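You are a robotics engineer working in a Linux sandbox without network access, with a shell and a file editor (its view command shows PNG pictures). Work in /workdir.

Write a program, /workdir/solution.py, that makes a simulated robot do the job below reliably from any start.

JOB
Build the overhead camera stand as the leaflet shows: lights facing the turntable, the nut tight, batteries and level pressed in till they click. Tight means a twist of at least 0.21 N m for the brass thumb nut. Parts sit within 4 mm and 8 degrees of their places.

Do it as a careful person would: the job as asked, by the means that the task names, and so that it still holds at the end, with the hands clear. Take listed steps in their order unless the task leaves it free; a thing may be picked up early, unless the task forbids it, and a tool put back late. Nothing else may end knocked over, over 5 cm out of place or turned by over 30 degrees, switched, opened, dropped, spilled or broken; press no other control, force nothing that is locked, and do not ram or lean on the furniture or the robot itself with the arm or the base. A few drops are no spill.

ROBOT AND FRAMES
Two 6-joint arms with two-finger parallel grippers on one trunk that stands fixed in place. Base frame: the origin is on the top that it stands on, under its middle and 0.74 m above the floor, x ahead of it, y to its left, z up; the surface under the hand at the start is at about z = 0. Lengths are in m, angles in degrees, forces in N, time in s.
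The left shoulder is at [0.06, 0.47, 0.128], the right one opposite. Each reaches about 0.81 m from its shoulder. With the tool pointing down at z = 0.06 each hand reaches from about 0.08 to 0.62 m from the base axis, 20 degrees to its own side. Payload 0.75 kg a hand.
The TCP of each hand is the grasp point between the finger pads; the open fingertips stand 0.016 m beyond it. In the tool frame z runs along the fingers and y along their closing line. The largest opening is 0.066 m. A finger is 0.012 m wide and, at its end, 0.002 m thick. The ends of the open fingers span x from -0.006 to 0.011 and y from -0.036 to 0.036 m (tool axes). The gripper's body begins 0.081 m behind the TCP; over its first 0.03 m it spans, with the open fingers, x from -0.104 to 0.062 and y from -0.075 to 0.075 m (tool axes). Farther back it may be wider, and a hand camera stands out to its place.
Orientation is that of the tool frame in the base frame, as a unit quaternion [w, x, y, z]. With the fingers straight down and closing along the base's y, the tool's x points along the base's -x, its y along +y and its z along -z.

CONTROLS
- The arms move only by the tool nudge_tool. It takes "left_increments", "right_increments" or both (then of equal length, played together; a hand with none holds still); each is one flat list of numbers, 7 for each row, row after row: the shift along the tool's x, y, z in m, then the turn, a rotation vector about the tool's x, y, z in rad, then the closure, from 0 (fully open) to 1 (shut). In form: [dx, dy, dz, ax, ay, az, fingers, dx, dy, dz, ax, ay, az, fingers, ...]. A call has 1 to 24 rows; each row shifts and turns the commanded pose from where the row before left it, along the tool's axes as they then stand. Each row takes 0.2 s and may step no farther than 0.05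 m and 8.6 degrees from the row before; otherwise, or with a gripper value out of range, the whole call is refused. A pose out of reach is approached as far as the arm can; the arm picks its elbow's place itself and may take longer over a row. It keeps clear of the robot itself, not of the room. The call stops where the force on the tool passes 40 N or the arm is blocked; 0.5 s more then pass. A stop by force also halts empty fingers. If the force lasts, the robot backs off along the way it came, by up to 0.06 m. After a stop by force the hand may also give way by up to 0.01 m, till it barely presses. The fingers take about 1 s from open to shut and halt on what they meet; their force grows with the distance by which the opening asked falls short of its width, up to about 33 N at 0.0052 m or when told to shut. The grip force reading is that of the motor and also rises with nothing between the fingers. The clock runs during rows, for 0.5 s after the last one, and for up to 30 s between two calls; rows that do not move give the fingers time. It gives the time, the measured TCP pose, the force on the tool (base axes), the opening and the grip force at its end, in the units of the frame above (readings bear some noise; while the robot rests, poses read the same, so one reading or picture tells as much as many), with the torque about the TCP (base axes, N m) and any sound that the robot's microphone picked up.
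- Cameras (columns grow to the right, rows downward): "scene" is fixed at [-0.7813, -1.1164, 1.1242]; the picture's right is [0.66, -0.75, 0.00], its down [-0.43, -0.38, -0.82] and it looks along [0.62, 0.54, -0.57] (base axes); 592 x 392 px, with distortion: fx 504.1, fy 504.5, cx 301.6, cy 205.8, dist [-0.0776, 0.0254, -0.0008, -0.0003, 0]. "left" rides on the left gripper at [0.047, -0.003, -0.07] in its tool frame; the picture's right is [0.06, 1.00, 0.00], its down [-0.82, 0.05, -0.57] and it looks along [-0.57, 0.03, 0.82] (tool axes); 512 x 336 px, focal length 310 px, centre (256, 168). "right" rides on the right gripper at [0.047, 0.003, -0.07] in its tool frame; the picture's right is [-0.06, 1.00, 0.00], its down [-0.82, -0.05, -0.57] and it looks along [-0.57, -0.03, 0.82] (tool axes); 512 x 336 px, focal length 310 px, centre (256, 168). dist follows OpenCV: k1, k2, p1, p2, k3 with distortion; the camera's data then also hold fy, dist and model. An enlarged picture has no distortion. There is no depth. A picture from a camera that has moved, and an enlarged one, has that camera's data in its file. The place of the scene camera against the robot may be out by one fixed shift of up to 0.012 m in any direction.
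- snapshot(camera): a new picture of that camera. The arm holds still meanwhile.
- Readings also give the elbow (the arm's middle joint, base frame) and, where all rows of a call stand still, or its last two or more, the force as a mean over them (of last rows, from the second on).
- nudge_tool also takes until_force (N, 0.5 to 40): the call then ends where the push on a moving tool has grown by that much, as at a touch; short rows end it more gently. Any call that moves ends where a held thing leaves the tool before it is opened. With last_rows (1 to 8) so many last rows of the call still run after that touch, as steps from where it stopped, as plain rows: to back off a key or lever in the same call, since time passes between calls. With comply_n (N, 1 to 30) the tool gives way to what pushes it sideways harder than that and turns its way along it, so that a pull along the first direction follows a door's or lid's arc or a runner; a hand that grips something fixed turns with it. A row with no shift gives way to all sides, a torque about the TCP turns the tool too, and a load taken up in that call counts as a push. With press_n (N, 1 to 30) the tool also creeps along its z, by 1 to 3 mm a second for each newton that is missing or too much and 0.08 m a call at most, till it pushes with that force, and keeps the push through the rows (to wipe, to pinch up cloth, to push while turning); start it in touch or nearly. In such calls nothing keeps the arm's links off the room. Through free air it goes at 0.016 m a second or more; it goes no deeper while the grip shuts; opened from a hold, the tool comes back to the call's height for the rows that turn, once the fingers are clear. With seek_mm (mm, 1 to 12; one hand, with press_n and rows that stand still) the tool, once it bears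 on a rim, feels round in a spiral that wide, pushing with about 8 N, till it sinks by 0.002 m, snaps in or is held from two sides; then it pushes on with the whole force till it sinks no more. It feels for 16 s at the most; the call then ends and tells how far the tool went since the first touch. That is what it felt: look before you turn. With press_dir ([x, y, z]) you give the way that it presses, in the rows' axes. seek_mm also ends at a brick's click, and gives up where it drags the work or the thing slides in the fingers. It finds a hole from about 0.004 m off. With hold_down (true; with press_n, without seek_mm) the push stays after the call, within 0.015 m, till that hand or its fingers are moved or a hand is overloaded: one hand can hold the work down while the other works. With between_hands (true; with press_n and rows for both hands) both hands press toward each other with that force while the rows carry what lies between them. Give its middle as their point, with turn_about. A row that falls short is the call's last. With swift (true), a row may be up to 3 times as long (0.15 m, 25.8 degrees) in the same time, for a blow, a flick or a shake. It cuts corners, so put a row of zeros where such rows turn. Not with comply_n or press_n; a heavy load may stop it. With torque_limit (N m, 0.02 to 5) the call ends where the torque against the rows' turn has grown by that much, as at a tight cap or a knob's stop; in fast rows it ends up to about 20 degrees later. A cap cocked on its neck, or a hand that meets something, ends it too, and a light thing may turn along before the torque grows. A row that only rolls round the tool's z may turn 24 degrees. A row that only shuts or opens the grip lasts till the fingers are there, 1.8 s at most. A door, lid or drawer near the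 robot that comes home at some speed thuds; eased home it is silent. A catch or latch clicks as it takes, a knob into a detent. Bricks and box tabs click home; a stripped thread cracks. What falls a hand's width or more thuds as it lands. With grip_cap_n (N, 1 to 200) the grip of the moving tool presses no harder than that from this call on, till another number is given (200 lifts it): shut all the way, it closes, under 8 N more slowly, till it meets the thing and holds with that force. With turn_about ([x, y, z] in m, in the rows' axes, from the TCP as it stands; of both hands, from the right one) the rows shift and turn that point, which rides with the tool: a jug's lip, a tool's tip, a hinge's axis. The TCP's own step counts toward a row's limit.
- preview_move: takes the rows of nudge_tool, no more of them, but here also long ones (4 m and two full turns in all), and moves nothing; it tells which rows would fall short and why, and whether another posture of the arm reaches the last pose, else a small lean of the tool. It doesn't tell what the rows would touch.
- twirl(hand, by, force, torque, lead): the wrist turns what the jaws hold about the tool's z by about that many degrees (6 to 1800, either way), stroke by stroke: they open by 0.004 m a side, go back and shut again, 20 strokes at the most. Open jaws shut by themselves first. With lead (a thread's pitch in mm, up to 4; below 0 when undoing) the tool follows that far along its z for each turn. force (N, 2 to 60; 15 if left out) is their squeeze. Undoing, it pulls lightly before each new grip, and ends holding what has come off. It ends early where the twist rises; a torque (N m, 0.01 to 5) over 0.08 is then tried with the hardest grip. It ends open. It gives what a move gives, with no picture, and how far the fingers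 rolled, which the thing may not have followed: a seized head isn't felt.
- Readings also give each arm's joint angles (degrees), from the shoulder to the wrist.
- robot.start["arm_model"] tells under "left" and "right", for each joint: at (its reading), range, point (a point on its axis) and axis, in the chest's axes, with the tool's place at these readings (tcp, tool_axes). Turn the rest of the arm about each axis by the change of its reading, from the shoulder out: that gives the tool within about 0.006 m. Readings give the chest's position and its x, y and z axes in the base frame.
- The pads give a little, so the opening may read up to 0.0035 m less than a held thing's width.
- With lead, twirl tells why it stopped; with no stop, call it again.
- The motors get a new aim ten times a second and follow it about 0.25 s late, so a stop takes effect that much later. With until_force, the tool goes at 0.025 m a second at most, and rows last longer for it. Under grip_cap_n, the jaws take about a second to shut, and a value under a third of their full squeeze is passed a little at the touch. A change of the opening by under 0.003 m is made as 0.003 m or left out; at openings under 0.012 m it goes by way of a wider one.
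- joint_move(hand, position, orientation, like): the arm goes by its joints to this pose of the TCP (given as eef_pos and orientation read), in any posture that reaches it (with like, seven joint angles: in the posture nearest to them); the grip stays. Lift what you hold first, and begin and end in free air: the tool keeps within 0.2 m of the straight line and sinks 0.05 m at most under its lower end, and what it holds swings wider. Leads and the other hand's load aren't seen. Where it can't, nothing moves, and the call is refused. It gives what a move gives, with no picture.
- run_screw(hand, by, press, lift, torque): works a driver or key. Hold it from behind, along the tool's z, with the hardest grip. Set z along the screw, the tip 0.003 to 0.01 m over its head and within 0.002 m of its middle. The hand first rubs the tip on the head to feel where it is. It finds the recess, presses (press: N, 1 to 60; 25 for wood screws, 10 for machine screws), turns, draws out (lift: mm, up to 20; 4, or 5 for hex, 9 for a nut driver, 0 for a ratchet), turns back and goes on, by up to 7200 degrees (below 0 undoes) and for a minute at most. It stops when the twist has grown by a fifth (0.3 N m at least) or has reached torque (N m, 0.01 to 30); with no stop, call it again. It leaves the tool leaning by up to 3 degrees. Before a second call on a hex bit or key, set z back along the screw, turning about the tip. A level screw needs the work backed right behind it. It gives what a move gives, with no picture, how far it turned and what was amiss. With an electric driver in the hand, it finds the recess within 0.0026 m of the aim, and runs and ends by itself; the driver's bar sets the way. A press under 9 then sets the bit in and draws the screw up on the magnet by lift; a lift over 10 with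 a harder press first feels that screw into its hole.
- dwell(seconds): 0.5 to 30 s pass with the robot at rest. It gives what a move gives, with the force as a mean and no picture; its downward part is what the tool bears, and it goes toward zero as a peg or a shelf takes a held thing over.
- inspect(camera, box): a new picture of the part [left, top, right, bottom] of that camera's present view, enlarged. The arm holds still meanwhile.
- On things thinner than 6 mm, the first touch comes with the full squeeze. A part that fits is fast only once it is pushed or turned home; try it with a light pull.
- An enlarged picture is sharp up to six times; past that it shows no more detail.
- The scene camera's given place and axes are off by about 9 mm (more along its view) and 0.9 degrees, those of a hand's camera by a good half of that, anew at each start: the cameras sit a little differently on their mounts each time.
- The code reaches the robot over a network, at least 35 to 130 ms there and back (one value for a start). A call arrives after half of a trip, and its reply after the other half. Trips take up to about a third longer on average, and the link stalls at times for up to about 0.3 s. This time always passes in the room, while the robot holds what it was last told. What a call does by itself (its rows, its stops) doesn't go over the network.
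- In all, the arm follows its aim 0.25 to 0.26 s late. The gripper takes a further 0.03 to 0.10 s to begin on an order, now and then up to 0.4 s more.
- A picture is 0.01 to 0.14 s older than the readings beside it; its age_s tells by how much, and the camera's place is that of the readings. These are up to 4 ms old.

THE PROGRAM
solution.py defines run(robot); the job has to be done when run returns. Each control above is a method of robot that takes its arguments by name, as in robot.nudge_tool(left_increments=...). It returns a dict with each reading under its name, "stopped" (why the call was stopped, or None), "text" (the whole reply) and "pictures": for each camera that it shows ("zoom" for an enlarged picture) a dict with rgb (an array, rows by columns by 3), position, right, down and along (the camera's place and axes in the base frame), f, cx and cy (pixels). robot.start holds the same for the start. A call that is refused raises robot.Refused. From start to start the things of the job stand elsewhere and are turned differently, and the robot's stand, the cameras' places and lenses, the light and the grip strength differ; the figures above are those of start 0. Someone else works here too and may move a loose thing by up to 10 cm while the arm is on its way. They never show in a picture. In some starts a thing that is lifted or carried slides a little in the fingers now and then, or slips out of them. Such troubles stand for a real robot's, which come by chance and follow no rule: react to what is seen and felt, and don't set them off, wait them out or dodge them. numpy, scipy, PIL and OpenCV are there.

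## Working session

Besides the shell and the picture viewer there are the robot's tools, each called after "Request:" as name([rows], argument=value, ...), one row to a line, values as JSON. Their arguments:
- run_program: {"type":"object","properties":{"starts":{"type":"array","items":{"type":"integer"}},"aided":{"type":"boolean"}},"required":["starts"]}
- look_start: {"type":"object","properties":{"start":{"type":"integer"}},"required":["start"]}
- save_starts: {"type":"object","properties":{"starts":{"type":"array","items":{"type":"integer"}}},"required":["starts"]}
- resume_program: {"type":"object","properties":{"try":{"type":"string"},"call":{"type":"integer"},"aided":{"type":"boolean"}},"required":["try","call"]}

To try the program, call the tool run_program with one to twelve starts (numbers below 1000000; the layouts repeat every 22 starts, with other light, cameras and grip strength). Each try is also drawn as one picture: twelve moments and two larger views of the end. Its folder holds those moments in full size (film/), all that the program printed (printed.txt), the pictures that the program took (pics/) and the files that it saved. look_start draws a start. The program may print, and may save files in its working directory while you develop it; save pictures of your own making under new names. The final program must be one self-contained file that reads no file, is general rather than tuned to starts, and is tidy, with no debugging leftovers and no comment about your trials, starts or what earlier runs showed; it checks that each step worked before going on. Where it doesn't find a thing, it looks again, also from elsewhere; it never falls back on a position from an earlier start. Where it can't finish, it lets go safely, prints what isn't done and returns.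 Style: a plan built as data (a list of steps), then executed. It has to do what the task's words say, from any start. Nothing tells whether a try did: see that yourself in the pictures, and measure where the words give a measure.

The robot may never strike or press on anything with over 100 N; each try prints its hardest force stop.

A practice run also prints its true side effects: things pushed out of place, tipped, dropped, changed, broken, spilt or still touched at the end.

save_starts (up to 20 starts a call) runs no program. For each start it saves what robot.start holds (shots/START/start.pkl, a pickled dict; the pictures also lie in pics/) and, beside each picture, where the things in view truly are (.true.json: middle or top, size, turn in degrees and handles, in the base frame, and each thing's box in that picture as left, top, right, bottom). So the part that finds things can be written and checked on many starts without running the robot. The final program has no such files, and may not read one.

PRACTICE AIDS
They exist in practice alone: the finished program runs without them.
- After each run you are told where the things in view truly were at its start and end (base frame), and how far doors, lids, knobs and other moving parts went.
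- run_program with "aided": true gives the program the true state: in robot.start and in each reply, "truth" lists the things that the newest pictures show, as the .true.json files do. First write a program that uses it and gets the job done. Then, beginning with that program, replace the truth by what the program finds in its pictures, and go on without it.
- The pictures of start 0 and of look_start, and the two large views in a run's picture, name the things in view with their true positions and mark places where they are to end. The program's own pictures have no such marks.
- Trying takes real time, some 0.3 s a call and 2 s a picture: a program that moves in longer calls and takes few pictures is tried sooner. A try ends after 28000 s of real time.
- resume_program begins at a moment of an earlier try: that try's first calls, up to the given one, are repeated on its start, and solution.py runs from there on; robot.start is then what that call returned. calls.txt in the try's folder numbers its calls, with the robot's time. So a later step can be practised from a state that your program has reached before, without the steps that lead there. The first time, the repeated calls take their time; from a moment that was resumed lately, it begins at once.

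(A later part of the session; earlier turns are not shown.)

```bash
cd /workdir; cat src/g_cell.py src/h_route.py
```

```text
# ---------------------------------------------------------------- the work place: what stands where, ways and views

MARGIN = 22.0
JOINT_WEIGHTS = np.array([1, 1, 1, 0.7, 0.7, 0.5])
LOOSE = (2.5, 2.5, 0.3, 0.3, 0.3, 2.0)
SEATED = (0.5, 0.5, 0.6, 2.0, 2.0, 2.0)
IN_HAND = (2.5, 0.4, 2.5, 1.0, 4.0, 1.0)


class Thing(Frame):
    """Something on the table, in a hand or on another thing; built tells that it is in its final place."""

    def __init__(self, kind, pose, doubt=None, parent=None):
        super().__init__(pose, doubt, parent)
        self.kind, self.shape, self.name, self.built = kind, kind.shape, kind.name, False

    def middle(self):
        return carry(self.world(), self.shape.middle)

    def turn_over(self, twin):
        """Describes the same thing by one of its twin poses."""
        back = adjoint(inverse(twin))
        self.anchor(self.pose @ twin, back @ self.doubt @ back.T, self.parent)

    def lie_at(self, pose, doubt=LOOSE):
        """Puts it on the table, doubted along the table's axes."""
        self.anchor(pose, spread(doubt, inverse(pose) @ shift(*carry(pose, self.shape.middle))))


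class Cell:
    def __init__(self, robot):
        self.robot = robot
        self.arms = [Arm(robot, "left"), Arm(robot, "right")]
        self.arms[0].peer, self.arms[1].peer = self.arms[::-1]
        self.things, self.base, self.shunned = [], None, []
        self.feet = {arm: (FOOT, shift(*arm.kinematics.shoulder[:2])) for arm in self.arms}
        self.fixtures = [(Shape(box(4000, 4000, (-100, 0)), spacing=500), np.eye(4)), (MAST, np.eye(4))]
        self.table = (0, 600, -600, 600)

    def holder(self, thing):
        return next((arm for arm in self.arms if arm.held is thing), None)

    def obstacles(self, arm, without=(), alone=False):
        """(shape, pose) for all that an arm has to keep clear of; alone leaves out the other arm."""
        other = arm.peer
        found = self.fixtures + [self.feet[other]]
        found += [(thing.shape, thing.world()) for thing in self.things if thing is not arm.held and thing not in without]
        return found + ([] if alone else [(shape, frame.world()) for shape, frame in other.bodies()])

    def room(self, arm, joints, gap, obstacles, load=None, enough=MARGIN):
        """The clearance in each of the postures; load is a held thing."""
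        chain = arm.kinematics.chain(joints)
        hand = [(cloud, chain[-1]) for cloud in HAND_CLOUDS]
        hand += [(cloud, chain[-1] @ shift(y=side * gap / 2)) for side in FINGERS for cloud in FINGER_CLOUDS[side]]
        hand += [(load.kind.cloud, chain[-1] @ load.pose)] if load else []
        links = [(cloud, chain[2]) for cloud in LOWER_ARM_CLOUDS] + [(cloud, chain[1]) for cloud in TOP_ARM_CLOUDS]
        room = room_between(hand + links, obstacles, np.full(len(joints), float(enough)))
        return room_between(hand, [self.feet[arm], (TOP_ARM, chain[1])], room)

    def way(self, arm, goal):
        """The corners of a free way through joint space, or None."""
        start, obstacles, rng = arm.joints(), self.obstacles(arm), np.random.default_rng(0)
        ends = np.array([start, goal])
        poses = arm.kinematics.forward(ends)
        nodes = [ends, np.c_[ends[:, :1], np.tile(PARKED[1:5], (2, 1)), ends[:, 5:]]]
        nodes += [arm.kinematics.solve(shift(z=up) @ poses @ shift(z=-back))
                  for up, back in ((30, 0), (0, 40), (70, 0), (40, 60), (130, 0), (100, 100), (200, 40))]
        nodes = np.concatenate(nodes)
        mixed = np.einsum("nk,nkj->nj", rng.dirichlet([1, 1, 1], 90), nodes[rng.integers(len(nodes), size=(90, 3))])
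        nodes = np.concatenate([nodes, mixed + rng.normal(0, 12, mixed.shape) - [0, 8, 0, 0, 0, 0]])
        room = self.room(arm, nodes, arm.gap, obstacles, arm.held)
        nodes = nodes[(np.arange(len(nodes)) < 2) | (arm.leeway(nodes) > 0) & (room > min(room[:2].min(), 12))]
        length = np.linalg.norm((nodes[:, None] - nodes) * JOINT_WEIGHTS, axis=-1) + 8
        free = set()
        for _ in range(150):
            total, before = dijkstra(length, indices=0, return_predecessors=True)
            if not np.isfinite(total[1]):
                return None
            route = [1]
            while route[0]:
                route.insert(0, before[route[0]])
            for a, b in zip(route, route[1:]):
                if (a, b) not in free:
                    line = np.linspace(nodes[a], nodes[b], int(length[a, b] / 2))
                    from_ends = np.linalg.norm((line[:, None] - ends) * JOINT_WEIGHTS, axis=-1)
                    need = np.minimum(room[:2] + 1.2 * from_ends, MARGIN).min(1) - 2
                    if np.any(self.room(arm, line, arm.gap, obstacles, arm.held) < need):
                        length[a, b] = length[b, a] = np.inf
                        break
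                    free.add((a, b))
            else:
                return nodes[route[1:]]
        return None

    def travel(self, arm, goal):
        """Takes an arm to a posture, first sending the other one home if it is in the way."""
        other = arm.peer
        links = [(shape, frame.world()) for shape, frame in other.bodies()]
        crowded = self.room(arm, goal[None], WIDEST, links, arm.held, 60)[0] < 60
        way = None if crowded and not other.held else self.way(arm, goal)
        if way is None and not other.held and np.abs(other.joints() - PARKED).max() > 5:
            self.travel_alone(other, PARKED)
        self.travel_alone(arm, goal, way)

    def travel_alone(self, arm, goal, way=None):
        way = self.way(arm, goal) if way is None else way
        if way is None:
            raise Trouble(f"no free way for the {arm.hand} arm")
        arm.frame.pose = arm.kinematics.forward(arm.joints())
        arm.move(way)
        arm.learn(0.4)

    def shoot(self, arm, target=None, field=None):
        """A picture from a hand; with a target, enlarged to show about field across."""
        eye = Frame(arm.mount, parent=arm.frame)
        bodies = arm.bodies()[:2] + arm.peer.bodies()
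        whole, size = arm.whole, arm.whole.size
        if target is not None:
            ahead = carry(inverse(eye.world()), target)
            half = size / 2 * np.clip(field * whole.f / max(ahead[2], 1) / size[0], 1 / 6, 1)
            if half[0] < 0.4 * size[0]:
                middle = np.clip(whole.project(ahead), half, size - half)
                window = np.round(np.r_[middle - half, middle + half]).astype(int).tolist()
                return Picture(self.robot.inspect(camera=arm.hand, box=window)["pictures"]["zoom"], eye, bodies)
        return Picture(self.robot.snapshot(camera=arm.hand)["pictures"][arm.hand], eye, bodies)

    def sightings(self, pictures, wanted):
        """All that the pictures may show; the wanted things, and fingers that hold one of them, are fitted."""
        hands = [thing.parent for thing in wanted if self.holder(thing)]
        found = [Sighting(picture, shape, frame, frame.parent in hands)
                 for picture in pictures for shape, frame in picture.bodies]
        found += [Sighting(picture, shape, Frame(pose), False)
                  for picture in pictures for shape, pose in self.fixtures[1:]]
        return found + [Sighting(picture, thing.shape, thing, thing in wanted)
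                        for picture in pictures for thing in self.things]

    def see(self, pictures, wanted, unsure=()):
        """Fits things and hands to pictures; held and unsure things are searched for within their doubt."""
        sightings = self.sightings(pictures, wanted)
        held = [thing for thing in wanted if self.holder(thing)]
        steady = [thing for thing in wanted if thing not in held]
        eyes = [(picture.eye.parent, [s for s in sightings if s.picture is picture]) for picture in pictures]
        by_steady = [(picture.eye.parent, self.sightings([picture], steady)) for picture in pictures]
        in_hand = [(thing, some) for hand, some in eyes for thing in held if thing.parent is hand]
        things = [(thing, sightings) for thing in dict.fromkeys([*unsure, *held])]
        fit(sightings, [[], in_hand + eyes + things, by_steady + things if held else things + eyes])
        return sightings

    def near(self, point, distance):
        return [thing for thing in self.things
                if thing.shape.box_distance(carry(inverse(thing.world()), point)) < distance]

    def viewpoints(self, arm, points, before=(), heights=(25, 40, 55), distances=(190, 260, 350)):
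        """(worth, arm, posture) for the best views of the points, from elsewhere than the pictures before."""
        target = points.mean(0)
        around, height, distance = grid(np.arange(0, 360, 15), heights, distances).T
        eyes = shift(*target) @ turn("z", around) @ turn("y", -90 - height) @ shift(z=-distance)
        aslant = np.ones(len(eyes))
        for picture in before:
            aslant *= np.linalg.norm(np.cross(eyes[:, :3, 2], unit(target - picture.eye.world()[:3, 3])), axis=1)
        cameras = eyes[:, None] @ turn("z", np.arange(0, 360, 30)) @ turn("x", -14)
        joints = arm.kinematics.solve(cameras @ inverse(arm.mount))
        effort = np.linalg.norm((joints - arm.joints()) * JOINT_WEIGHTS, axis=-1)
        effort[arm.leeway(joints) < 6] = np.inf
        eye, roll = np.repeat(np.arange(len(eyes)), 3), np.argsort(effort, 1)[:, :3].ravel()
        eye, roll = (index[np.isfinite(effort[eye, roll])] for index in (eye, roll))
        obstacles = self.obstacles(arm)
        roomy = self.room(arm, joints[eye, roll], WIDEST, obstacles, enough=35) > 34
        eye, roll = eye[roomy], roll[roomy]
        if not len(eye):
            return []
        rays = eyes[eye, None, :3, 3] - points
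        starts = points + 2.5 * unit(rays)
        hidden = np.zeros(len(eye) * len(points), bool)
        for shape, pose in obstacles[1:]:
            back = inverse(pose)
            hidden |= shape.blocks(carry(back, starts.reshape(-1, 3)), rays.reshape(-1, 3) @ back[:3, :3].T)
        shown = 1 - hidden.reshape(len(eye), -1).mean(1)
        worth = shown / max(shown.max(), 0.01) * aslant[eye] - effort[eye, roll] / 900 - distance[eye] / 2500
        return [(worth[k], arm, joints[eye[k], roll[k]]) for k in np.argsort(-worth)[[0, 1, 3, 6, 10, 20][:len(eye) // 4]]]

    def observe(self, arms, points, before=(), field=200, **limits):
        """A picture of the points from a fresh viewpoint, or None if the arms can get to none."""
        choices = [choice for arm in arms for choice in self.viewpoints(arm, points, before, **limits)]
        for _, arm, joints in sorted(choices, key=lambda choice: -choice[0]):
            if arm.gap < WIDEST - 3:
                arm.set_jaws(WIDEST)
            way = self.way(arm, joints)
            if way is not None:
                self.travel_alone(arm, joints, way)
                return self.shoot(arm, points.mean(0), field)
        return None
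# ---------------------------------------------------------------- choosing hands, grips and ways to pass a thing on

STAND_OFF, LIFT = 50.0, 45.0
RELAY_COST, HANDOVER_COST = 4.0, 5.0
LOWEST_POINTS = np.vstack([solid.high for solid in HAND.solids] + [solid.low for solid in HAND.solids])
AIR_PLACES = shift(x=[250, 200, 300], z=[260, 340, 340])
AIR_TURNS = np.array([np.eye(4), *turn("x", [-45, 45]), *turn("y", [-45, 45])])
Move = namedtuple("Move", "arm grip width to pose")


def opening(width):
    return np.minimum(width + 13, WIDEST)


def reach_cost(arm, hands, lift):
    """How awkward each hand pose is, with its way in along the fingers and its way up."""
    cost = np.full(hands.shape[:-2], np.inf)
    fine = (hands[..., 2, 2] < 0.15) & ((hands[..., 2, :3] @ LOWEST_POINTS.T).min(-1) + hands[..., 2, 3] > 8)
    hands = hands[fine]
    joints = arm.kinematics.solve(np.array([hands, hands @ shift(z=-STAND_OFF), shift(z=lift) @ hands]))
    leeway = np.where(np.ptp(joints, axis=0).max(-1) < 60, arm.leeway(joints).min(0), 0)
    stretch = np.maximum(np.linalg.norm(hands[:, :2, 3] - arm.kinematics.shoulder[:2], axis=1) - 500, 0)
    awkward = ((180 - lean(hands)) / 45) ** 2 + (joints[0, :, 3] / 70) ** 2 + (stretch / 130) ** 2
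    cost[fine] = np.where(leeway > 3, awkward + 12 / np.maximum(leeway, 1), np.inf)
    return cost


class Stations:
    """Poses of a thing, with the cost of holding it there for each pose, arm, twin and grip."""

    def __init__(self, route, poses, lift):
        self.route, self.poses, self.lift, self.checked = route, poses, lift, set()
        self.cost = np.array([[reach_cost(arm, self.hands(index), lift) for arm in route.cell.arms]
                              for index in range(len(poses))], np.float32).reshape(-1, 2, *route.holds.shape[:2])

    def hands(self, index):
        return self.poses[index] @ self.route.holds

    def check(self, index, with_other_arm=False):
        """Adds what is in the way at one station to its costs. Tells whether that was new."""
        if index in self.checked:
            return False
        self.checked.add(index)
        cell, thing = self.route.cell, self.route.thing
        for arm, cost in zip(cell.arms, self.cost[index]):
            obstacles = cell.obstacles(arm, [thing], alone=not with_other_arm)
            itself = [(thing.shape, self.poses[index])]
            for up, back, width, there in ((0, 0, 0, itself), (0, STAND_OFF / 2, 0, itself), (0, STAND_OFF, WIDEST, []),
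                                           (self.lift / 2, 0, 0, []), (self.lift, 0, 0, [])):
                fine = np.nonzero(np.isfinite(cost))
                hands = shift(z=up) @ self.hands(index)[fine] @ shift(z=-back)
                gaps = opening(np.maximum(thing.kind.widths[fine[1]], width))
                room = cell.room(arm, arm.kinematics.solve(hands), gaps, obstacles + there, enough=12)
                cost[fine] += np.where(room > 1, 0.6 * (1 - room / 12) ** 2, np.inf)
            for pose in cell.shunned:
                fine = np.nonzero(np.isfinite(cost))
                cost[fine] += 2 * (np.abs(self.hands(index)[fine] - pose) @ [1, 1, 1, 0.02] < 0.4).all(-1)
        return True


class Route:
    """The cheapest chain of grips that takes a thing to a pose, if need be by the table or from hand to hand."""

    def __init__(self, cell, thing, goal, lift, keep_grip):
        self.cell, self.thing, kind = cell, thing, thing.kind
        self.grips, self.holder, self.keep_grip = kind.grips.copy(), cell.holder(thing), keep_grip
        if keep_grip:
            distance, angle = gap_between(kind.twins[:, None] @ self.grips, inverse(thing.pose))
            twin, self.present = np.unravel_index(np.argmin(distance + angle), distance.shape)
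            thing.turn_over(kind.twins[twin])
            self.grips[self.present] = inverse(thing.pose)
        self.holds = kind.twins[:, None] @ self.grips
        self.seat = Stations(self, goal[None], lift)
        self.seat.check(0)
        self.table = self.air = self.clash = None

    def first_costs(self):
        """The cost of starting with each arm, twin and grip."""
        cost = np.full(self.seat.cost.shape[1:], np.inf)
        if self.keep_grip:
            cost[self.cell.arms.index(self.holder), 0, self.present] = 0
            return cost
        start = Stations(self, self.thing.world()[None], 0 if self.holder else LIFT)
        if self.holder:
            start.cost[0, self.cell.arms.index(self.holder)] = np.inf
        start.check(0, with_other_arm=bool(self.holder))
        return start.cost[0] + self.thing.kind.grip_costs

    def table_poses(self):
        """Ways to set the thing down on free spots, spread over the part of the table that the arms share best."""
        cell, kind, (x0, x1, y0, y1) = self.cell, self.thing.kind, self.cell.table
        spots = grid(np.arange(x0 + 60, x1 - 60, 30), np.arange(max(y0 + 60, -480), min(y1 - 60, 480), 30))
        turns = np.array([turn("z", yaw) @ rest for rest in kind.rests for yaw in range(0, 360, 45)]).reshape(-1, 4, 4)
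        poses = shift(*spots.T)[:, None] @ turns
        obstacles = cell.obstacles(cell.arms[0], [self.thing], alone=True)[1:] + [cell.feet[cell.arms[0]]]
        room = room_between([(kind.cloud, poses.reshape(-1, 4, 4))], obstacles, np.full(poses.size // 16, 35.0))
        room = room.reshape(poses.shape[:2])
        farthest = np.max([np.linalg.norm(spots - arm.kinematics.shoulder[:2], axis=1) for arm in cell.arms], 0)
        chosen = []
        for index in np.argsort(farthest - 4 * room.max(1, initial=0)):
            if np.any(room[index] > 14) and np.all(np.linalg.norm(spots[chosen] - spots[index], axis=1) > 70):
                chosen.append(index)
        return poses[chosen[:14]][room[chosen[:14]] > 14]

    def add_relays(self):
        self.table = Stations(self, self.table_poses(), LIFT)
        poses = AIR_PLACES[:, None, None] @ turn("z", np.arange(0, 360, 45))[:, None] @ AIR_TURNS
        self.air = Stations(self, poses.reshape(-1, 4, 4) @ shift(*-self.thing.shape.middle), 0)
        distance = np.linalg.norm(carry(self.grips, PAD)[:, None, None] - carry(self.holds, PAD), axis=-1)
        apart = np.einsum("gi,thi->gth", self.grips[:, :3, 2], self.holds[..., :3, 2]) < 0.4
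        self.clash = np.where(apart & (distance > 20), 0, np.inf).astype(np.float32)
        self.cleared = set()

    def check_clash(self, grip):
        """Rules out the second hand's grips that would meet the first hand. Tells whether that was new."""
        if grip in self.cleared:
            return False
        self.cleared.add(grip)
        fine, widths = np.nonzero(np.isfinite(self.clash[grip])), self.thing.kind.widths
        second = [(cloud, self.holds[fine]) for cloud in HAND_CLOUDS] + [
            (cloud, self.holds[fine] @ shift(y=side * opening(widths[fine[1]]) / 2))
            for side in FINGERS for cloud in FINGER_CLOUDS[side]]
        first = [(HAND, self.grips[grip])] + [
            (FINGERS[side], self.grips[grip] @ shift(y=side * widths[grip] / 2)) for side in FINGERS]
        room = room_between(second, first, np.full(len(fine[0]), 16.0))
        self.clash[grip][fine] = np.where(room > 7, 1 - room / 16, np.inf)
        return True

    def taking(self, stations, rest):
        return stations.cost + (rest + self.thing.kind.grip_costs).astype(np.float32)[:, None]

    def onward(self, rest):
        """Given the cost still to come for each arm and grip: that of going by each table and air station first."""
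        by_table = self.table.cost.min(2) + self.taking(self.table, rest).min((1, 2, 3), keepdims=True)[:, 0] + RELAY_COST
        by_air = self.air.cost[:, :, 0] + HANDOVER_COST
        for giver in (0, 1):
            taking = self.taking(self.air, rest)[:, 1 - giver].reshape(len(by_air), -1)
            best = np.argsort(taking, 1)[:, :60]
            both = self.clash.reshape(len(self.grips), -1)[:, best] + np.take_along_axis(taking, best, 1)
            by_air[:, giver] += both.min(2).T
        return {"table": (self.table, by_table), "air": (self.air, by_air)}

    def chain(self, first):
        """The cheapest moves by the costs known so far, each as (arm, twin, grip, to, stations, index)."""
        levels = [{"seat": (self.seat, self.seat.cost.min(2))}]
        rests = [self.seat.cost[0].min(1)]
        for _ in range(2 if self.table else 0):
            levels.append({**levels[0], **self.onward(rests[-1])})
            rests.append(np.concatenate([cost for _, cost in levels[-1].values()]).min(0))
        total, moves = first + rests.pop()[:, None], []
        if np.isinf(total).all():
            raise Trouble(f"no way to take the {self.thing.name} to its place")
        while True:
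            (arm, twin, grip), ways = np.unravel_index(np.argmin(total), total.shape), levels.pop()
            to = min(ways, key=lambda name: ways[name][1][:, arm, grip].min(initial=np.inf))
            stations, index = ways[to][0], np.argmin(ways[to][1][:, arm, grip])
            moves.append((arm, twin, grip, to, stations, index))
            if to == "seat":
                return moves
            total = self.taking(stations, rests.pop())[index]
            if to == "air":
                total[arm], total[1 - arm] = np.inf, total[1 - arm] + self.clash[grip]

    def best(self):
        """The next move: which arm holds the thing how, and where it takes it."""
        first, direct = self.first_costs(), self.seat.cost[0].min(1)[:, None]
        if not (first + direct).min() < first.min() + direct.min() + RELAY_COST:
            self.add_relays()
        moves = self.chain(first)
        while any([stations.check(index) | (to == "air" and self.check_clash(grip))
                   for _, _, grip, to, stations, index in moves]):
            moves = self.chain(first)
        (arm, twin, grip, to, stations, index), kind = moves[0], self.thing.kind
        pose = stations.poses[index] @ kind.twins[0 if to == "air" else np.argmin(stations.cost[index, arm, :, grip])]
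        return Move(self.cell.arms[arm], self.holds[twin, grip], kind.widths[grip], to, pose)
```

```bash
cd /workdir; cat src/i_calibration.py src/j_skills.py src/k_nut.py src/p_plan.py
```

```text
# ---------------------------------------------------------------- calibration of the arms on the stand's base


def fit_mount(arm, pictures):
    """Finds where the camera sits on the hand from the outlines of the open fingers."""
    mount, sightings = Frame(arm.mount, spread((6, 6, 9, 0.7, 0.7, 0.7))), []
    for picture in map(copy, pictures):
        picture.eye = mount
        sightings += [Sighting(picture, shape, Frame(frame.pose)) for shape, frame in picture.bodies[:2]]
    search(mount, sightings, 700)
    refine(sightings)
    arm.mount = mount.pose
    return mount.cov


def calibration_postures(arm, target, count=7):
    """High postures that look at the target and differ as much as they can."""
    around, height, distance, roll = np.random.default_rng(0).uniform([0, 43, 330, 0], [360, 88, 560, 360], (4000, 4)).T
    hands = (shift(*target) @ turn("z", around) @ turn("y", -90 - height) @ shift(z=-distance)
             @ turn("z", roll) @ turn("x", -12) @ inverse(arm.mount))
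    joints, points = arm.kinematics.solve(hands), carry(hands, np.vstack([LOWEST_POINTS, PAD]))
    joints = joints[(arm.leeway(joints) > 10) & (np.abs(joints[:, 3]) < 60) & (points[..., 2].min(1) > 320)
                    & (points[..., 0].min(1) > 80) & (points[..., 0].max(1) < 540)]
    scaled = joints * [1, 1, 1, 0.7, 1, 0.25]
    chosen = [np.argmin(np.linalg.norm((joints - arm.joints()) * JOINT_WEIGHTS, axis=1))]
    while len(chosen) < count:
        chosen.append(np.argmax(np.linalg.norm(scaled[:, None] - scaled[chosen], axis=-1).min(1)))
    return sorted(joints[chosen], key=lambda posture: abs(posture[5] - arm.joints()[5]))


def calibrate(cell, mount_doubts):
    """Finds the joints' offsets, the cameras' mounts and the base's pose that explain views of the base best."""
    base, first_pose, mounts = cell.base, cell.base.pose, [arm.mount for arm in cell.arms]
    mount_weights = [np.linalg.inv(np.linalg.cholesky(cov + spread([0.3] * 3 + [0.2] * 3))) for cov in mount_doubts]
    values, fixes = np.zeros(28), []

    def unpack(values):
        x, y, z, yaw = values[24:]
        return values[:12].reshape(2, 6), values[12:24].reshape(2, 6), first_pose @ shift(x, y, z) @ turn("z", yaw)

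    def misfit(values):
        offsets, slips, pose = unpack(values)
        errors = [offsets.ravel() / 2.5, values[24:] / [40, 40, 1, 5], *map(np.dot, mount_weights, slips)]
        for k, motors, eye, weight in fixes:
            modelled = cell.arms[k].kinematics.forward(motors + offsets[k]) @ mounts[k] @ motion(slips[k])
            errors.append(weight @ step_of(inverse(pose @ eye) @ modelled))
        return np.concatenate(errors)

    for k, arm in enumerate(cell.arms):
        found = 0
        for posture in calibration_postures(arm, base.middle()):
            cell.travel(arm, posture)
            picture = cell.shoot(arm, base.middle(), 430 if found else 560)
            picture.eye.anchor(picture.eye.world(), spread(np.repeat([12, 2.5], 3) / (1 + 0.6 * min(found, 2))))
            picture.bodies = [(shape, Frame(inverse(arm.mount) @ frame.pose, parent=picture.eye))
                              for shape, frame in picture.bodies[:2]]
            sightings = cell.sightings([picture], [base])
            base.anchor(base.pose)
            search(picture.eye, sightings, 900)
            refine(sightings)
            if support_of(base, sightings)[0] > 0.6:
                found += 1
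                weight = np.linalg.inv(np.linalg.cholesky(picture.eye.cov + spread([0.4] * 3 + [0.07] * 3)))
                fixes.append((k, arm.motors, inverse(base.pose) @ picture.eye.pose, weight))
                values = least_squares(misfit, values, loss="soft_l1").x
                offsets, slips, base.pose = unpack(values)
                for each, offset, mount, slip in zip(cell.arms, offsets, mounts, slips):
                    each.goal = each.goal + offset - each.offsets
                    each.offsets, each.mount = offset, mount @ motion(slip)
                    each.frame.anchor(each.kinematics.forward(each.joints()), HAND_DOUBT)
        if found < 3:
            raise Trouble(f"the {arm.hand} camera doesn't make out the base")
        cell.travel(arm, PARKED)
    base.lie_at(base.pose, (1, 1, 0.2, 0.05, 0.05, 0.3))
# ---------------------------------------------------------------- taking, passing on and setting down


class Missing(Trouble):
    """A thing isn't where it was thought to be."""

    def __init__(self, thing):
        super().__init__(f"the {thing.name} is not where it was")
        self.thing = thing


def confirm(cell, pictures, things, point):
    """Fits the things, with what they stand on and what is near the point; they have to be there."""
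    wanted = {frame for thing in things + cell.near(point, 60) for frame in thing.lineage() if isinstance(frame, Thing)}
    unsure = [frame for thing in things for frame in thing.lineage()[::-1] if frame in wanted and not frame.built]
    sightings = cell.see(pictures, wanted, unsure)
    for thing in things:
        support, seen = support_of(thing, sightings)
        if support < 0.4 and seen > 60:
            raise Missing(thing)
    for thing in wanted:
        if not thing.built:
            thing.expected = thing.pose
    return sightings


def close_view(cell, arm, thing):
    return cell.shoot(arm, thing.middle(), 2.6 * thing.shape.reach + 60)


def take(cell, move, thing):
    """Grips a thing and lifts it, or takes it over from the other hand."""
    arm, grip, giver = move.arm, move.grip, cell.holder(thing)

    def short(distance):
        return thing.world() @ grip @ shift(z=-distance)

    if arm.gap < WIDEST - 3:
        arm.set_jaws(WIDEST)
    cell.travel(arm, arm.kinematics.solve(short(STAND_OFF)))
    confirm(cell, [close_view(cell, arm, thing)], [thing], thing.middle())
    arm.set_jaws(opening(move.width))
    points = carry(inverse(grip), thing.shape.edges.point)
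    entry = min(21 - points[np.abs(points[:, 0] - PAD[0]) < 22, 2].min(), 35)
    arm.settle(short(entry + 15), short(entry), PAD, 1.2)
    confirm(cell, [cell.shoot(arm)], [thing], thing.middle())
    for _ in range(3):
        arm.run_in(short(entry + 15), short(0))
        miss = step_of(inverse(short(0)) @ arm.frame.pose)
        if np.all(np.abs(miss[:3]) < [1.8, 1.5, 2.2]):
            break
        arm.learn(0.7)
        arm.glide(short(entry + 15))
    arm.set_jaws(0)
    if not max(move.width - 4.5, 0.5) < arm.gap < move.width + 2:
        cell.shunned.append(short(0))
        let_go(arm, opening(move.width))
        raise Trouble(f"the fingers didn't close on the {thing.name}")
    if giver:
        let_go(giver, giver.gap + 14)
    grip = grip @ motion(miss * [1, 0, 1, 0, 1, 0])
    arm.held, thing.built = thing, False
    thing.anchor(inverse(grip), spread(IN_HAND, grip @ shift(*PAD)), arm.frame)
    if not giver:
        arm.glide(shift(z=LIFT) @ arm.goal_pose(), 6)


def let_go(arm, gap):
    """Opens the fingers and draws them back."""
    arm.held = None
    arm.set_jaws(gap)
    arm.glide(arm.goal_pose() @ shift(z=-STAND_OFF))


def set_down(cell, arm, pose):
    """Stands the held thing on the table."""
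    thing = arm.held

    def over(height):
        return shift(z=height) @ pose @ inverse(thing.pose)

    cell.travel(arm, arm.kinematics.solve(over(40)))
    confirm(cell, [cell.shoot(arm)], [thing], thing.middle())
    arm.settle(over(30), over(10), PAD, 1.5)
    arm.run_in(over(30), over(-2.5))
    thing.lie_at(shift(*(thing.middle() - carry(pose, thing.shape.middle))[:2]) @ pose)
    let_go(arm, arm.gap + 14)
    confirm(cell, [close_view(cell, arm, thing)], [thing], thing.middle())


def bring(cell, thing, goal, lift):
    """Gets a thing into a hand that can put it at goal. Gives that arm and the pose to put it in."""
    for _ in range(5):
        if not cell.holder(thing):
            take(cell, Route(cell, thing, goal, lift, False).best(), thing)
        move = Route(cell, thing, goal, lift, True).best()
        if move.to == "seat":
            return move.arm, move.pose
        if move.to == "table":
            set_down(cell, move.arm, move.pose)
        else:
            cell.travel(move.arm, move.arm.kinematics.solve(move.pose @ inverse(thing.pose)))
            take(cell, Route(cell, thing, goal, lift, False).best(), thing)
    raise Trouble(f"no grip that takes the {thing.name} to its place")


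# ---------------------------------------------------------------- putting a part into its seat


class Fitting:
    """One hand lowers its part into a seat, whose mouth lies that much higher, while the other hand's camera watches."""

    def __init__(self, cell, arm, seat, mouth):
        self.cell, self.arm, self.thing, self.seat, self.mouth = cell, arm, arm.held, seat, mouth
        self.watching = False

    def over(self, height):
        """The hand's pose with the part that high over its seat."""
        return shift(z=height) @ self.seat.world() @ inverse(self.thing.pose)

    def offset(self):
        return step_of(inverse(self.seat.world()) @ self.thing.world())

    def mating_points(self):
        """Points on the part's lower end and on the rim that it goes into."""
        radius = np.linalg.norm(self.thing.shape.corners[:, :2], axis=1).max() + 8
        own = self.thing.shape.edges.point
        own = own[(own[:, 2] < 25 + max(self.mouth - self.offset()[2], 0)) & (np.linalg.norm(own[:, :2], axis=1) < 60)]
        rim = carry(inverse(self.seat.pose), self.seat.parent.shape.edges.point)
        rim = rim[(np.linalg.norm(rim[:, :2], axis=1) < radius) & (rim[:, 2] > self.mouth - 15)]
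        return np.vstack([carry(frame.world(), points[np.linspace(0, len(points) - 1, 24).astype(int)])
                          for frame, points in ((self.thing, own), (self.seat, rim))])

    def look(self):
        """Measures the part against its seat from three sides."""
        cell, observer, points = self.cell, self.arm.peer, self.mating_points()
        field = 1.5 * self.thing.shape.reach + 140
        pictures = [cell.shoot(observer, points.mean(0), field)] if self.watching else []
        for _ in range(2 - len(pictures)):
            pictures += filter(None, [cell.observe([observer], points, pictures, field)])
        self.watching = bool(pictures)
        confirm(cell, pictures + [cell.shoot(self.arm)], [self.thing, self.seat.parent], points.mean(0))

    def line_up(self):
        """Rehearses the way down, ending just over the mouth, until it leads to the mouth's middle."""
        start, tip = self.mouth + 22, self.thing.pose[:3, 3]
        self.arm.settle(self.over(start), self.over(self.mouth + 8), tip, 1.5)
        for _ in range(3):
            before = self.offset()
            self.look()
            sure = np.linalg.norm((self.offset() - before)[:3]) < 3
            self.arm.settle(self.over(start), self.over(self.mouth + (4 if sure else 6)), tip, 0.6, 5)
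            if sure:
                return

    def wiggle(self, height):
        """Circles a little with a light push, so that the part finds its way in."""
        around = turn("z", np.arange(0, 721, 45))[:, :3, 0] * (3.5 * np.sin(np.linspace(0, np.pi, 17)) ** 0.7)[:, None]
        self.arm.move(self.arm.joints_for(shift(*around.T) @ self.over(height)))

    def enter(self):
        """Gets the part's lower end into the mouth."""
        inside = max(self.mouth - 6, -2)
        for _ in range(5):
            self.line_up()
            self.arm.run_in(self.over(self.mouth + 22), self.over(inside))
            if self.offset()[2] > self.mouth - 3:
                self.wiggle(inside)
            self.look()
            offset = self.offset()
            if offset[2] < self.mouth - 2.5 and np.linalg.norm(offset[:2]) < 2:
                return
            self.arm.glide(shift(z=self.mouth + 22 - inside) @ self.arm.goal_pose())
        raise Trouble(f"the {self.thing.name} doesn't go in")

    def lower(self):
        """Goes on down, till the part bears or sticks."""
        height = max(self.mouth - 6, -2)
        while height > -2:
            height = max(height - 8, -2)
            self.arm.glide(self.over(height), 4)
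            if self.offset()[2] > max(height, 0) + 3.5:
                self.wiggle(height)
            if self.offset()[2] > max(height, 0) + 6:
                return

    def release(self):
        """Lets go and looks where the part has come to rest."""
        pose = self.seat.pose @ shift(z=max(self.offset()[2], 0) / 2)
        self.thing.anchor(pose, spread((0.8, 0.8, 2 + self.offset()[2] ** 2 / 9, 1.5, 1.5, 2)), self.seat.parent)
        let_go(self.arm, self.arm.gap + 12)
        self.look()

    def seated(self):
        offset = self.offset()
        return np.linalg.norm(offset[:2]) < 2.5 and offset[2] < 2 and np.linalg.norm(offset[3:5]) < 5
# ---------------------------------------------------------------- running the nut down

STROKE_STEP = 5


def best_stroke(cell, axis, nut):
    """The arm, and its hand's poses about the nut's axis, for the best clockwise stroke from flat to flat."""
    strokes = []
    for arm in cell.arms:
        obstacles = cell.obstacles(arm, [nut], alone=True)
        for grip, _, _ in grips("y", 27, [(0, 0, 10.5)], tilts=range(0, 41, 8)):
            hands = turn("z", np.arange(0, -720, -STROKE_STEP)) @ grip
            joints = arm.kinematics.solve(axis @ hands)
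            fine = arm.leeway(joints) > 6
            if fine.any():
                fine[fine] = cell.room(arm, joints[fine], 40, obstacles, enough=6) > 3
            fine[:-1] &= np.abs(np.diff(joints, axis=0)).max(1) < 3 * STROKE_STEP
            for first in range(0, len(hands) // 2, 30 // STROKE_STEP):
                angle = (np.argmin(np.r_[fine[first:], False]) - 1) * STROKE_STEP // 30 * 30
                if angle > 0:
                    stroke = slice(first, first + angle // STROKE_STEP + 1)
                    cost = 200 / angle + (180 - lean(grip)) / 30 + np.mean(12 / arm.leeway(joints[stroke]))
                    strokes.append((cost, arm, hands[stroke]))
    if not strokes:
        raise Trouble("no hand can turn the nut")
    return min(strokes, key=lambda stroke: stroke[0])[1:]
# ---------------------------------------------------------------- the plan

Step = namedtuple("Step", "title kind on seat mouth finish", defaults=[None])
PLAN = [
    Step("turntable", TURNTABLE, "base", shift(*PIN, 11), 8),
    Step("white card", WHITE_CARD, "base", shift(-72, 52.5, 11) @ turn("z", 35), 14),
    Step("black card", BLACK_CARD, "base", shift(72, 52.5, 11) @ turn("z", -35), 14),
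    Step("left post", POST, "base", shift(-125, -27.5, 11), 25),
    Step("right post", POST, "base", shift(125, -27.5, 11), 25),
    Step("left light", LIGHT, "left post", shift(z=64) @ turn("z", -90), 16),
    Step("right light", LIGHT, "right post", shift(z=64) @ turn("z", 90), 16),
    Step("left diffuser", DIFFUSER, "left light", shift(0, 15.9, 5.2), 45),
    Step("right diffuser", DIFFUSER, "right light", shift(0, 15.9, 5.2), 45),
    Step("left battery", BATTERY, "left light", shift(0, -23.5, 5), 31, "click"),
    Step("right battery", BATTERY, "right light", shift(0, -23.5, 5), 31, "click"),
    Step("column", COLUMN, "base", shift(0, 77.5, 11), 50),
    Step("arm", BRACKET, "column", shift(z=161.5) @ turn("z", 180), 26),
    Step("nut", NUT, "arm", shift(z=12), 14, "tighten"),
    Step("camera", CAMERA, "arm", shift(0, 105, -10), 28),
    Step("level", LEVEL, "arm", shift(0, 50, 12), 5, "click"),
]
```

```bash
cd /workdir; cat tools/core.py tools/harness.py tools/truthcell.py tools/lg.sh; ls runs | tail -30
```

```text
"""dev: load src modules (a..upto) into one namespace"""
import glob, os, pickle, sys, json
import numpy as np, cv2
from PIL import Image
np.set_printoptions(precision=2,suppress=True,linewidth=200)
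for _f in sorted(glob.glob('/workdir/src/[a-z]_*.py')):
    exec(compile(open(_f).read(),_f,'exec'),globals())
def overlay(pic, sightings, scale=2, gamma=0.6, crop=None):
    im=(255*(pic.rgb/255.)**gamma).astype(np.uint8)
    im=cv2.resize(im,None,fx=scale,fy=scale,interpolation=cv2.INTER_CUBIC)
    cols=[(255,0,0),(0,255,0),(0,120,255),(255,255,0),(255,0,255),(0,255,255)]
    k=0
    for s in sightings:
        if s.picture is not pic or not s.fitted: continue
        t=s.find_trace(sightings)
        for u,v in t.pixel:
            x,y=int((u+.5)*scale),int((v+.5)*scale)
            im[y:y+1,x:x+1]=cols[k%6]
            if scale>=2: im[y:y+2,x:x+2]=cols[k%6]
        k+=1
    return im
def sheet(ims,out,cols=3,labels=None,scale=1.0):
    h=max(i.shape[0] for i in ims); w=max(i.shape[1] for i in ims)
    M=np.zeros((h*((len(ims)+cols-1)//cols),w*cols,3),np.uint8)
    for k,i in enumerate(ims):
        i=np.ascontiguousarray(i).copy()
        if labels: cv2.putText(i,str(labels[k]),(4,16),cv2.FONT_HERSHEY_SIMPLEX,0.5,(255,255,0),1,cv2.LINE_AA)
        M[(k//cols)*h:(k//cols)*h+i.shape[0],(k%cols)*w:(k%cols)*w+i.shape[1]]=i
    if scale!=1: M=cv2.resize(M,None,fx=scale,fy=scale,interpolation=cv2.INTER_AREA)
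    Image.fromarray(M).save(out if '/' in out else '/workdir/pics/'+out)
"""dev harness: logging robot, picture sheets, checkpoints"""
import sys,time,os; sys.path.insert(0,'/workdir/tools')
import core
from truthcell import *
LOG=open('log.txt','w')
def log(*a): print(*a,file=LOG,flush=True)
class Spy:
    def __init__(s,robot,calls=0): s.robot=robot; s.start=robot.start; s.n=calls; s.last=robot.start; s.truths=[robot.start.get('truth') or []]; s.t=robot.start['t']
    def __getattr__(s,name):
        f=getattr(s.robot,name)
        if not callable(f) or name=='Refused': return f
        def call(**k):
            r=f(**k); s.n+=1
            if r.get('truth'): s.truths.append(r['truth'])
            if 't' in r and 'left_eef_pos' in r:
                s.last=r; s.t=r['t']
                extra=[l for l in r['text'].split('\n') if not any(l.startswith(p) for p in('t:','left_','right_','chest'))]
                if r['stopped'] or any(w in r['text'] for w in('sound','short','heard','commanded')): log('   !',s.n,name,r['stopped'],'|'.join(extra)[:400])
            return r
        return call
_see=core.Cell.see; COUNT=[0]; SAVE=[True]
def see(self,pictures,wanted,fresh=()):
    with open(f'see{COUNT[0]+1:03d}.pkl','wb') as f: P(f).dump((self,pictures,wanted,fresh))
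    t=time.time(); before={th:th.pose.copy() for th in wanted}; S=_see(self,pictures,wanted,fresh); COUNT[0]+=1
    txt=' '.join('%s %.2f/%d d%s'%(th.name.split()[-1],*support_of(th,S),np.round(step_of(inverse(before[th])@th.pose),1).tolist()) for th in wanted if support_of(th,S)[1]>30)
    log('   see',COUNT[0],'%.1fs'%(time.time()-t),txt,'eyes',[np.round(step_of(inverse(p.eye.parent.expected)@p.eye.parent.pose),1).tolist() for p in pictures])
    if SAVE[0]: sheet([(255*(p.rgb/255.)**.6).astype(np.uint8) for p in pictures]+[overlay(p,S,1) for p in pictures],f'./see{COUNT[0]:03d}.jpg',len(pictures))
    return S
core.Cell.see=see
_settle=core.Arm.settle
def settle(self,start,pose,tip,*a):
    n=self.robot.n; r=_settle(self,start,pose,tip,*a)
    log('   settle',self.hand,self.robot.n-n,'calls miss',carry(self.frame.pose,tip)-carry(pose,tip),'ang %.2f'%gap_between(self.frame.pose,pose)[1],'bias',self.bias,'fric',self.friction); return r
core.Arm.settle=settle
def traced(cls,name):
    f=getattr(cls,name)
    def g(self,*a):
        r=f(self,*a); R=self.arm.robot.last
        log('  ',name,'call',self.arm.robot.n,'off',self.offset().round(1),'F',R[self.arm.hand+'_wrist_force'],'gap %.1f'%self.arm.gap); return r
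    setattr(cls,name,g)
_press=core.Arm.press
def press(self,tip):
    f=self.follow; s=self.frame.pose
    def follow(*a,**k):
        r=f(*a,**k); log('      push',(carry(self.frame.pose,tip)-carry(s,tip)).round(1),self.force,'gap %.1f'%self.gap); return r
    self.follow=follow
    try: r=_press(self,tip)
    finally: del self.follow
    log('   pressed',r); return r
core.Arm.press=press
for n in 'look line_up wiggle enter lower release'.split(): traced(core.Fitting,n)
_take=core.take
def take(cell,m,th):
    log('  take',th.name,m.arm.hand,'to',m.to,'tilt %.0f'%(180-lean(th.world()@m.grip)),'pad',carry(m.grip,PAD).round(0),'call',cell.robot.n); _take(cell,m,th); log('  took gap',m.arm.gap)
core.take=take
_ri=core.Arm.run_in
def run_in(self,start,end,*a):
    r=_ri(self,start,end,*a); log('      run',(carry(self.frame.pose,PAD)-carry(end,PAD)).round(1)); return r
core.Arm.run_in=run_in
def checkpoint(spy,name,state):
    with open(f'cp_{name}.pkl','wb') as f: P(f).dump(state)
    log('== checkpoint',name,'call',spy.n,'t',spy.t)
def truth_start(spy):
    cell=Cell(spy)
    for arm in cell.arms:
        arm.follow([arm.motors+[0,-14,0,0,0,0]]); arm.reset_aim(PARKED)
    covs=[]; SV=[]
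    for arm in cell.arms:
        pics=[]
        for w,r in ((3,168),(30,168),(57,168),(84,168),(110,168),(15,90),(3,0)):
            arm.move([np.array([w,-15,75,0,85,r])]); arm.learn(.4); pics.append(cell.shoot(arm)); SV.append((arm.hand,arm.motors,pics[-1].rgb,pics[-1].f,pics[-1].centre))
        covs.append(fit_mount(arm,pics[:3])); arm.move([PARKED])
    T=merge(spy.truths); log(len(T),[t['name'] for t in T])
    fill(cell,T); keep=cell.things; cell.things=[cell.base]
    cell.fixtures.append((Shape(box(600,2000,(0,270),at=(560,0)),spacing=500),np.eye(4))); 
    fx=cell.sightings
    def sg(p,w): return [s for s in fx(p,w) if s.shape is not cell.fixtures[-1][0]]
    cell.sightings=sg; B=cell.base.pose.copy(); calibrate(cell,covs); del cell.sightings; cell.fixtures.pop()
    log('cal',[a.offsets for a in cell.arms],step_of(inverse(B)@cell.base.pose)); cell.things=keep
    pickle.dump((SV,T,[(a.offsets,a.mount) for a in cell.arms],cell.base.pose,spy.start),open('survey.pkl','wb'))
    x0=max(carry(t.world(),t.shape.corners)[:,0].max() for t in cell.things if abs(t.middle()[1])<250)+15
    cell.fixtures+=[(Shape(taper((x0,x0+200,-350,350,0),(x0+150,x0+200,-350,350,270)),spacing=100),np.eye(4)),(Shape(box(2000,100,(0,900),at=(0,740)),box(2000,100,(0,900),at=(0,-760)),spacing=500),np.eye(4))]
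    cell.table=(-50,x0,-600,600); cell.base.built=True
    return cell
"""dev: build a Cell from truth lists"""
import sys; sys.path.insert(0,'/workdir/tools')
from core import *
KINDS={k.name:k for k in list(globals().values()) if isinstance(k,Kind)}
class FakeRobot:
    def __init__(s,start): s.start=start
def merge(lists):
    T=[]
    for L in lists:
        for t in L:
            if not any(u['name']==t['name'] and np.linalg.norm(np.subtract(u['centre'],t['centre']))<.01 for u in T): T.append(t)
    return T
def saved_truth(k): return merge([json.load(open(f))['things'] for f in glob.glob(f'/workdir/shots/{k}/pics/*.true.json')])
def truth_pose(t):
    kind=KINDS[t['name']]; c=np.array(t['centre'])*1000; R=turn('z',t['yaw']+(180 if kind in(LIGHT,BRACKET) else 0))
    if kind is BATTERY and t['tilt']>45: R=R@LYING
    m=kind.shape.middle.copy()
    if kind is BASE: m[2]=30.5
    return shift(*c)@R@shift(*-m)
def fill(cell,T):
    by=lambda n:[t for t in T if t['name']==n]
    def add(kind,pose,parent=None):
        th=Thing(kind,pose)
        if parent: th.anchor(pose,spread((1,1,.3,1.5,1.5,2)),parent)
        else: th.lie_at(pose)
        cell.things.append(th); return th
    for t in T:
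        k=KINDS.get(t['name'])
        if k in(BASE,TURNTABLE,LIGHT,BATTERY,BRACKET,NUT,CAMERA,LEVEL):
            P=truth_pose(t); P[2,3]=k.resting(np.block([[P[:3,:3],np.zeros((3,1))],[np.zeros(3),1]]))[2,3] if k is not BASE else 0
            th=add(k,P)
            if k is BASE: cell.base=th
    p=[np.array(t['centre'][:2])*1000 for t in by('light post')]; d=p[1]-p[0]
    block=add(BLOCK,shift(*(p[0]+p[1])/2)@turn('z',np.degrees(np.arctan2(d[1],d[0]))))
    for k,x in((POST,-55),(COLUMN,0),(POST,55)): add(k,shift(x,0,6),block)
    b=by('black bounce card')[0]; c=np.array(b['centre'][:2])*1000; d=c-np.array(by('daylight diffuser')[0]['centre'][:2])*1000
    R=turn('z',b['yaw']); R=R if R[:2,1]@d>0 else R@turn('z',180)
    rack=add(RACK,shift(*c)@R@shift(y=-66))
    for k,y in((DIFFUSER,-66),(DIFFUSER,-22),(WHITE_CARD,22),(BLACK_CARD,66)): add(k,shift(0,y,6),rack)

Picture.__getstate__=lambda s:{k:v for k,v in s.__dict__.items() if k not in('smooth','distances')}
SHAPES={'S'+k.name:k.shape for k in KINDS.values()}; SHAPES.update({'K'+k.name:k for k in KINDS.values()})
SHAPES.update(HAND=HAND,LOWER=LOWER_ARM,TOP=TOP_ARM,FOOT=FOOT,MAST=MAST,F1=FINGERS[1],F2=FINGERS[-1]); IDS={id(v):k for k,v in SHAPES.items()}
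class P(pickle.Pickler):
    def persistent_id(s,o): return 'robot' if type(o).__name__=='Spy' else IDS.get(id(o))
def restore(spy,path):
    class U(pickle.Unpickler):
        def persistent_load(s,i): return spy if i=='robot' else SHAPES[i]
    return U(open(path,'rb')).load()
#!/bin/bash
# lg.sh RUN FROMPATTERN [N]: compact log
awk "/$2/{f=1} f" /workdir/runs/$1/log.txt | sed -e 's/, /,/g' -e 's/  */ /g' -e 's/ eyes.*//' -e 's/\[ /[/g' -e 's/ \]/]/g' | awk '/^ run/{printf "%s",substr($0,5); r=1; next} {if(r)printf "\n"; r=0; print}' | grep -v -E "^ (settle|enter|release|line_up)|File|~~|^ +(r=f|self\.|f\.)" | cut -c1-${4:-210} | head -${3:-80}
006_start11
007_start11
008_start0
008_start16
008_start3
009_start11
010_start11
010_start4
011_start11
011_start4
012_start0
012_start11
012_start4
013_start0
013_start3
014_start1
014_start2
014_start3
015_start11
015_start3
016_start3
017_start3
018_start10
018_start3
019_start3
020_start3
021_start3
022_start3
023_start3
024_start3
```

```bash
cd /workdir; ls runs/018_start3 | grep -v see; cat runs/018_start3/*.py 2>/dev/null | head -60; ls /workdir /workdir/tools /tmp/*.py | head -120
```

```text
calls.txt
cp_arm.pkl
cp_arm_near.pkl
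cp_cal.pkl
cp_camera_near.pkl
cp_column.pkl
cp_column_near.pkl
film
film.png
log.txt
pics
printed.txt
solution.py
survey.pkl
import sys; sys.path.insert(0,'/workdir/tools')
from harness import *
import traceback
def run(robot):
    spy=Spy(robot); cell=truth_start(spy); done={'base':cell.base}
    checkpoint(spy,'cal',(cell,done))
    try:
      for step in [PLAN[i] for i in (11,12,14,15,13)]:
        log('##',step.title,spy.t)
        goal=done[step.on].world()@step.seat
        th=min([t for t in cell.things if t.kind is step.kind and not t.built],key=lambda t:np.linalg.norm(t.middle()-goal[:3,3]))
        arm,pose=core.bring(cell,th,goal,step.mouth+30)
        seat=Frame(inverse(done[step.on].world())@pose,parent=done[step.on])
        f=Fitting(cell,arm,seat,step.mouth)
        cell.travel(arm,arm.kinematics.solve(f.over(step.mouth+30)))
        checkpoint(spy,step.title+'_near',(cell,done,f))
        if step.finish=='tighten':
            f.line_up(); checkpoint(spy,'nut_over',(cell,done,f)); break
        f.enter(); f.lower()
        if step.finish=='click': arm.press(PAD)
        f.release(); log('  SEATED',f.seated())
        th.anchor(step.seat,spread(SEATED),done[step.on]); th.built=True; done[step.title]=th
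        checkpoint(spy,step.title.replace(' ','_'),(cell,done))
    except Exception: log(traceback.format_exc())
/tmp/id1.py
/tmp/id2.py
/tmp/k1.py
/tmp/k2.py
/tmp/lay.py
/tmp/montage.py
/tmp/p1.py
/tmp/r1.py
/tmp/r2.py
/tmp/t1.py
/tmp/t10.py
/tmp/t11.py
/tmp/t12.py
/tmp/t13.py
/tmp/t2.py
/tmp/t3.py
/tmp/t4.py
/tmp/t5.py
/tmp/t6.py
/tmp/t7.py
/tmp/t8.py
/tmp/t9.py
/tmp/v1.py
/tmp/v2.py

/workdir:
pics
runs
shots
solution.py
src
start0
tools

/workdir/tools:
__pycache__
ba.py
core.py
dev0.py
dev1.py
harness.py
lg.sh
montage.py
truthcell.py
```

```bash
cd /workdir; tools/lg.sh 018_start10 "take camera arm" 70 200; tail -3 runs/018_start10/calls.txt | cut -c1-200
```

```text
 take camera arm left to table tilt 0 pad [-0. 64. 8.] call 147
 see 9 0.5s arm 0.89/1388 d[0.8,-0.6,-0.0,0.0,-0.0,-0.0]
 [0.1 -2.4 4.8] [-0.3 1.2 0.2] [0.9 -1.8 0.8] [0. 0.2 0.6]
 see 10 0.5s arm 0.90/1681 d[-0.3,0.1,0.0,-0.0,0.0,-0.1]
 [0.8 -1.6 -0.1] [1.3 -0.5 -0.1]
 took gap 29.2
 see 11 0.6s arm 0.89/1547 d[0.7,0.4,0.7,0.3,-0.1,0.2]
 [1.2 -1.2 -3.3] [0.7 0.7 0.2]
 [-0.1 0.1 2.8]
 see 12 0.5s arm 0.89/1457 d[0.3,-0.2,0.0,-0.0,0.0,-0.0]
 take camera arm right to seat tilt 15 pad [0. 65. 8.] call 169
 see 13 0.6s arm 0.94/1697 d[0.1,0.1,-0.1,0.1,-0.0,-0.2]
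 [0.4 -0.9 -1.3] [1.7 -0.5 0.5] [-0.1 0.2 -0.6]
 see 14 0.6s arm 0.91/1901 d[-0.3,-0.2,0.0,-0.0,-0.0,-0.2]
 [-0.6 0.2 0.7]
 took gap 29.2
== checkpoint arm_near call 182 t 391.4
 [-1.5 2.9 -8.6] [0.1 -0.7 -0.5]
 see 15 3.3s base 0.93/1301 d[0.4,-0.1,-0.0,0.0,0.0,0.1] column 0.85/860 d[-0.0,-0.0,-0.0,-0.0,0.2,-0.1] arm 0.88/3340 d[-0.6,-0.5,1.8,-0.3,0.0,-0.1]
 look call 190 off [-1.4 -0.5 35.3 -0.2 0.2 -0.] F [4.1,7.6,0.8] gap 29.2
 [0.1 1.3 -0.6] [0.1 -1.2 0.8] [-0. -0.2 0.1]
 [-0. 0.8 -0.1]
 see 16 4.3s base 0.92/1108 d[0.1,0.1,-0.0,-0.0,0.0,0.0] column 0.82/882 d[-0.1,0.3,-0.4,0.1,-0.1,0.5] arm 0.88/3854 d[-0.0,-0.0,0.1,0.0,0.0,-0.0]
 look call 198 off [0.3 0.3 20.7 0.1 0. -0.5] F [5.2,8.6,1.3] gap 29.2
 lower call 201 off [-0.3 0. 0. -0.1 -0.1 -0.2] F [4.5,7.4,1.0] gap 29.2
 see 17 4.2s base 0.91/1208 d[-0.2,0.1,0.0,0.0,0.0,-0.0] column 0.77/853 d[0.1,-0.2,0.5,0.6,-0.2,-0.8] arm 0.91/3269 d[-0.6,0.3,-0.2,-4.1,-0.1,0.3]
 look call 207 off [-0.6 0.3 -0.2 -4.1 -0.1 0.3] F [-4.1,-5.8,-2.6] gap 41.1
 SEATED True
== checkpoint arm call 207 t 436.1
## camera 436.1
 take small camera right to seat tilt 15 pad [0. 0. 38.] call 207
 see 18 0.4s camera 0.96/1079 d[2.3,-0.2,0.0,0.0,0.1,-0.7]
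 [2. 0.4 4.7] [-0.3 -1.7 1.5] [1. -0.9 -0.1] [0.4 0.5 1.5]
 see 19 0.6s camera 0.94/950 d[-0.0,0.2,-0.0,0.0,-0.0,-0.0]
 [-0.4 -0.4 -0.7]
 took gap 37.400000000000006
== checkpoint camera_near call 220 t 468.1
 [-0.9 0.1 -7.1] [1. 0.7 -1.2]
 see 20 4.6s arm 0.36/3529 d[-0.6,-0.1,-0.9,1.0,1.4,-0.3] base 0.94/847 d[-0.2,0.4,-0.0,-0.0,-0.0,-0.1] column 0.66/225 d[0.1,-0.2,-0.5,0.2,0.1,0.4] camera 0.74/2896 d[-1.0,0.0,1.1,-0.5,0.4,-0.1]
Traceback (most recent call last):
core.Missing: the camera arm is not where it was

225 481.1 s nudge_tool
226 481.2 s inspect
227 481.3 s snapshot
```

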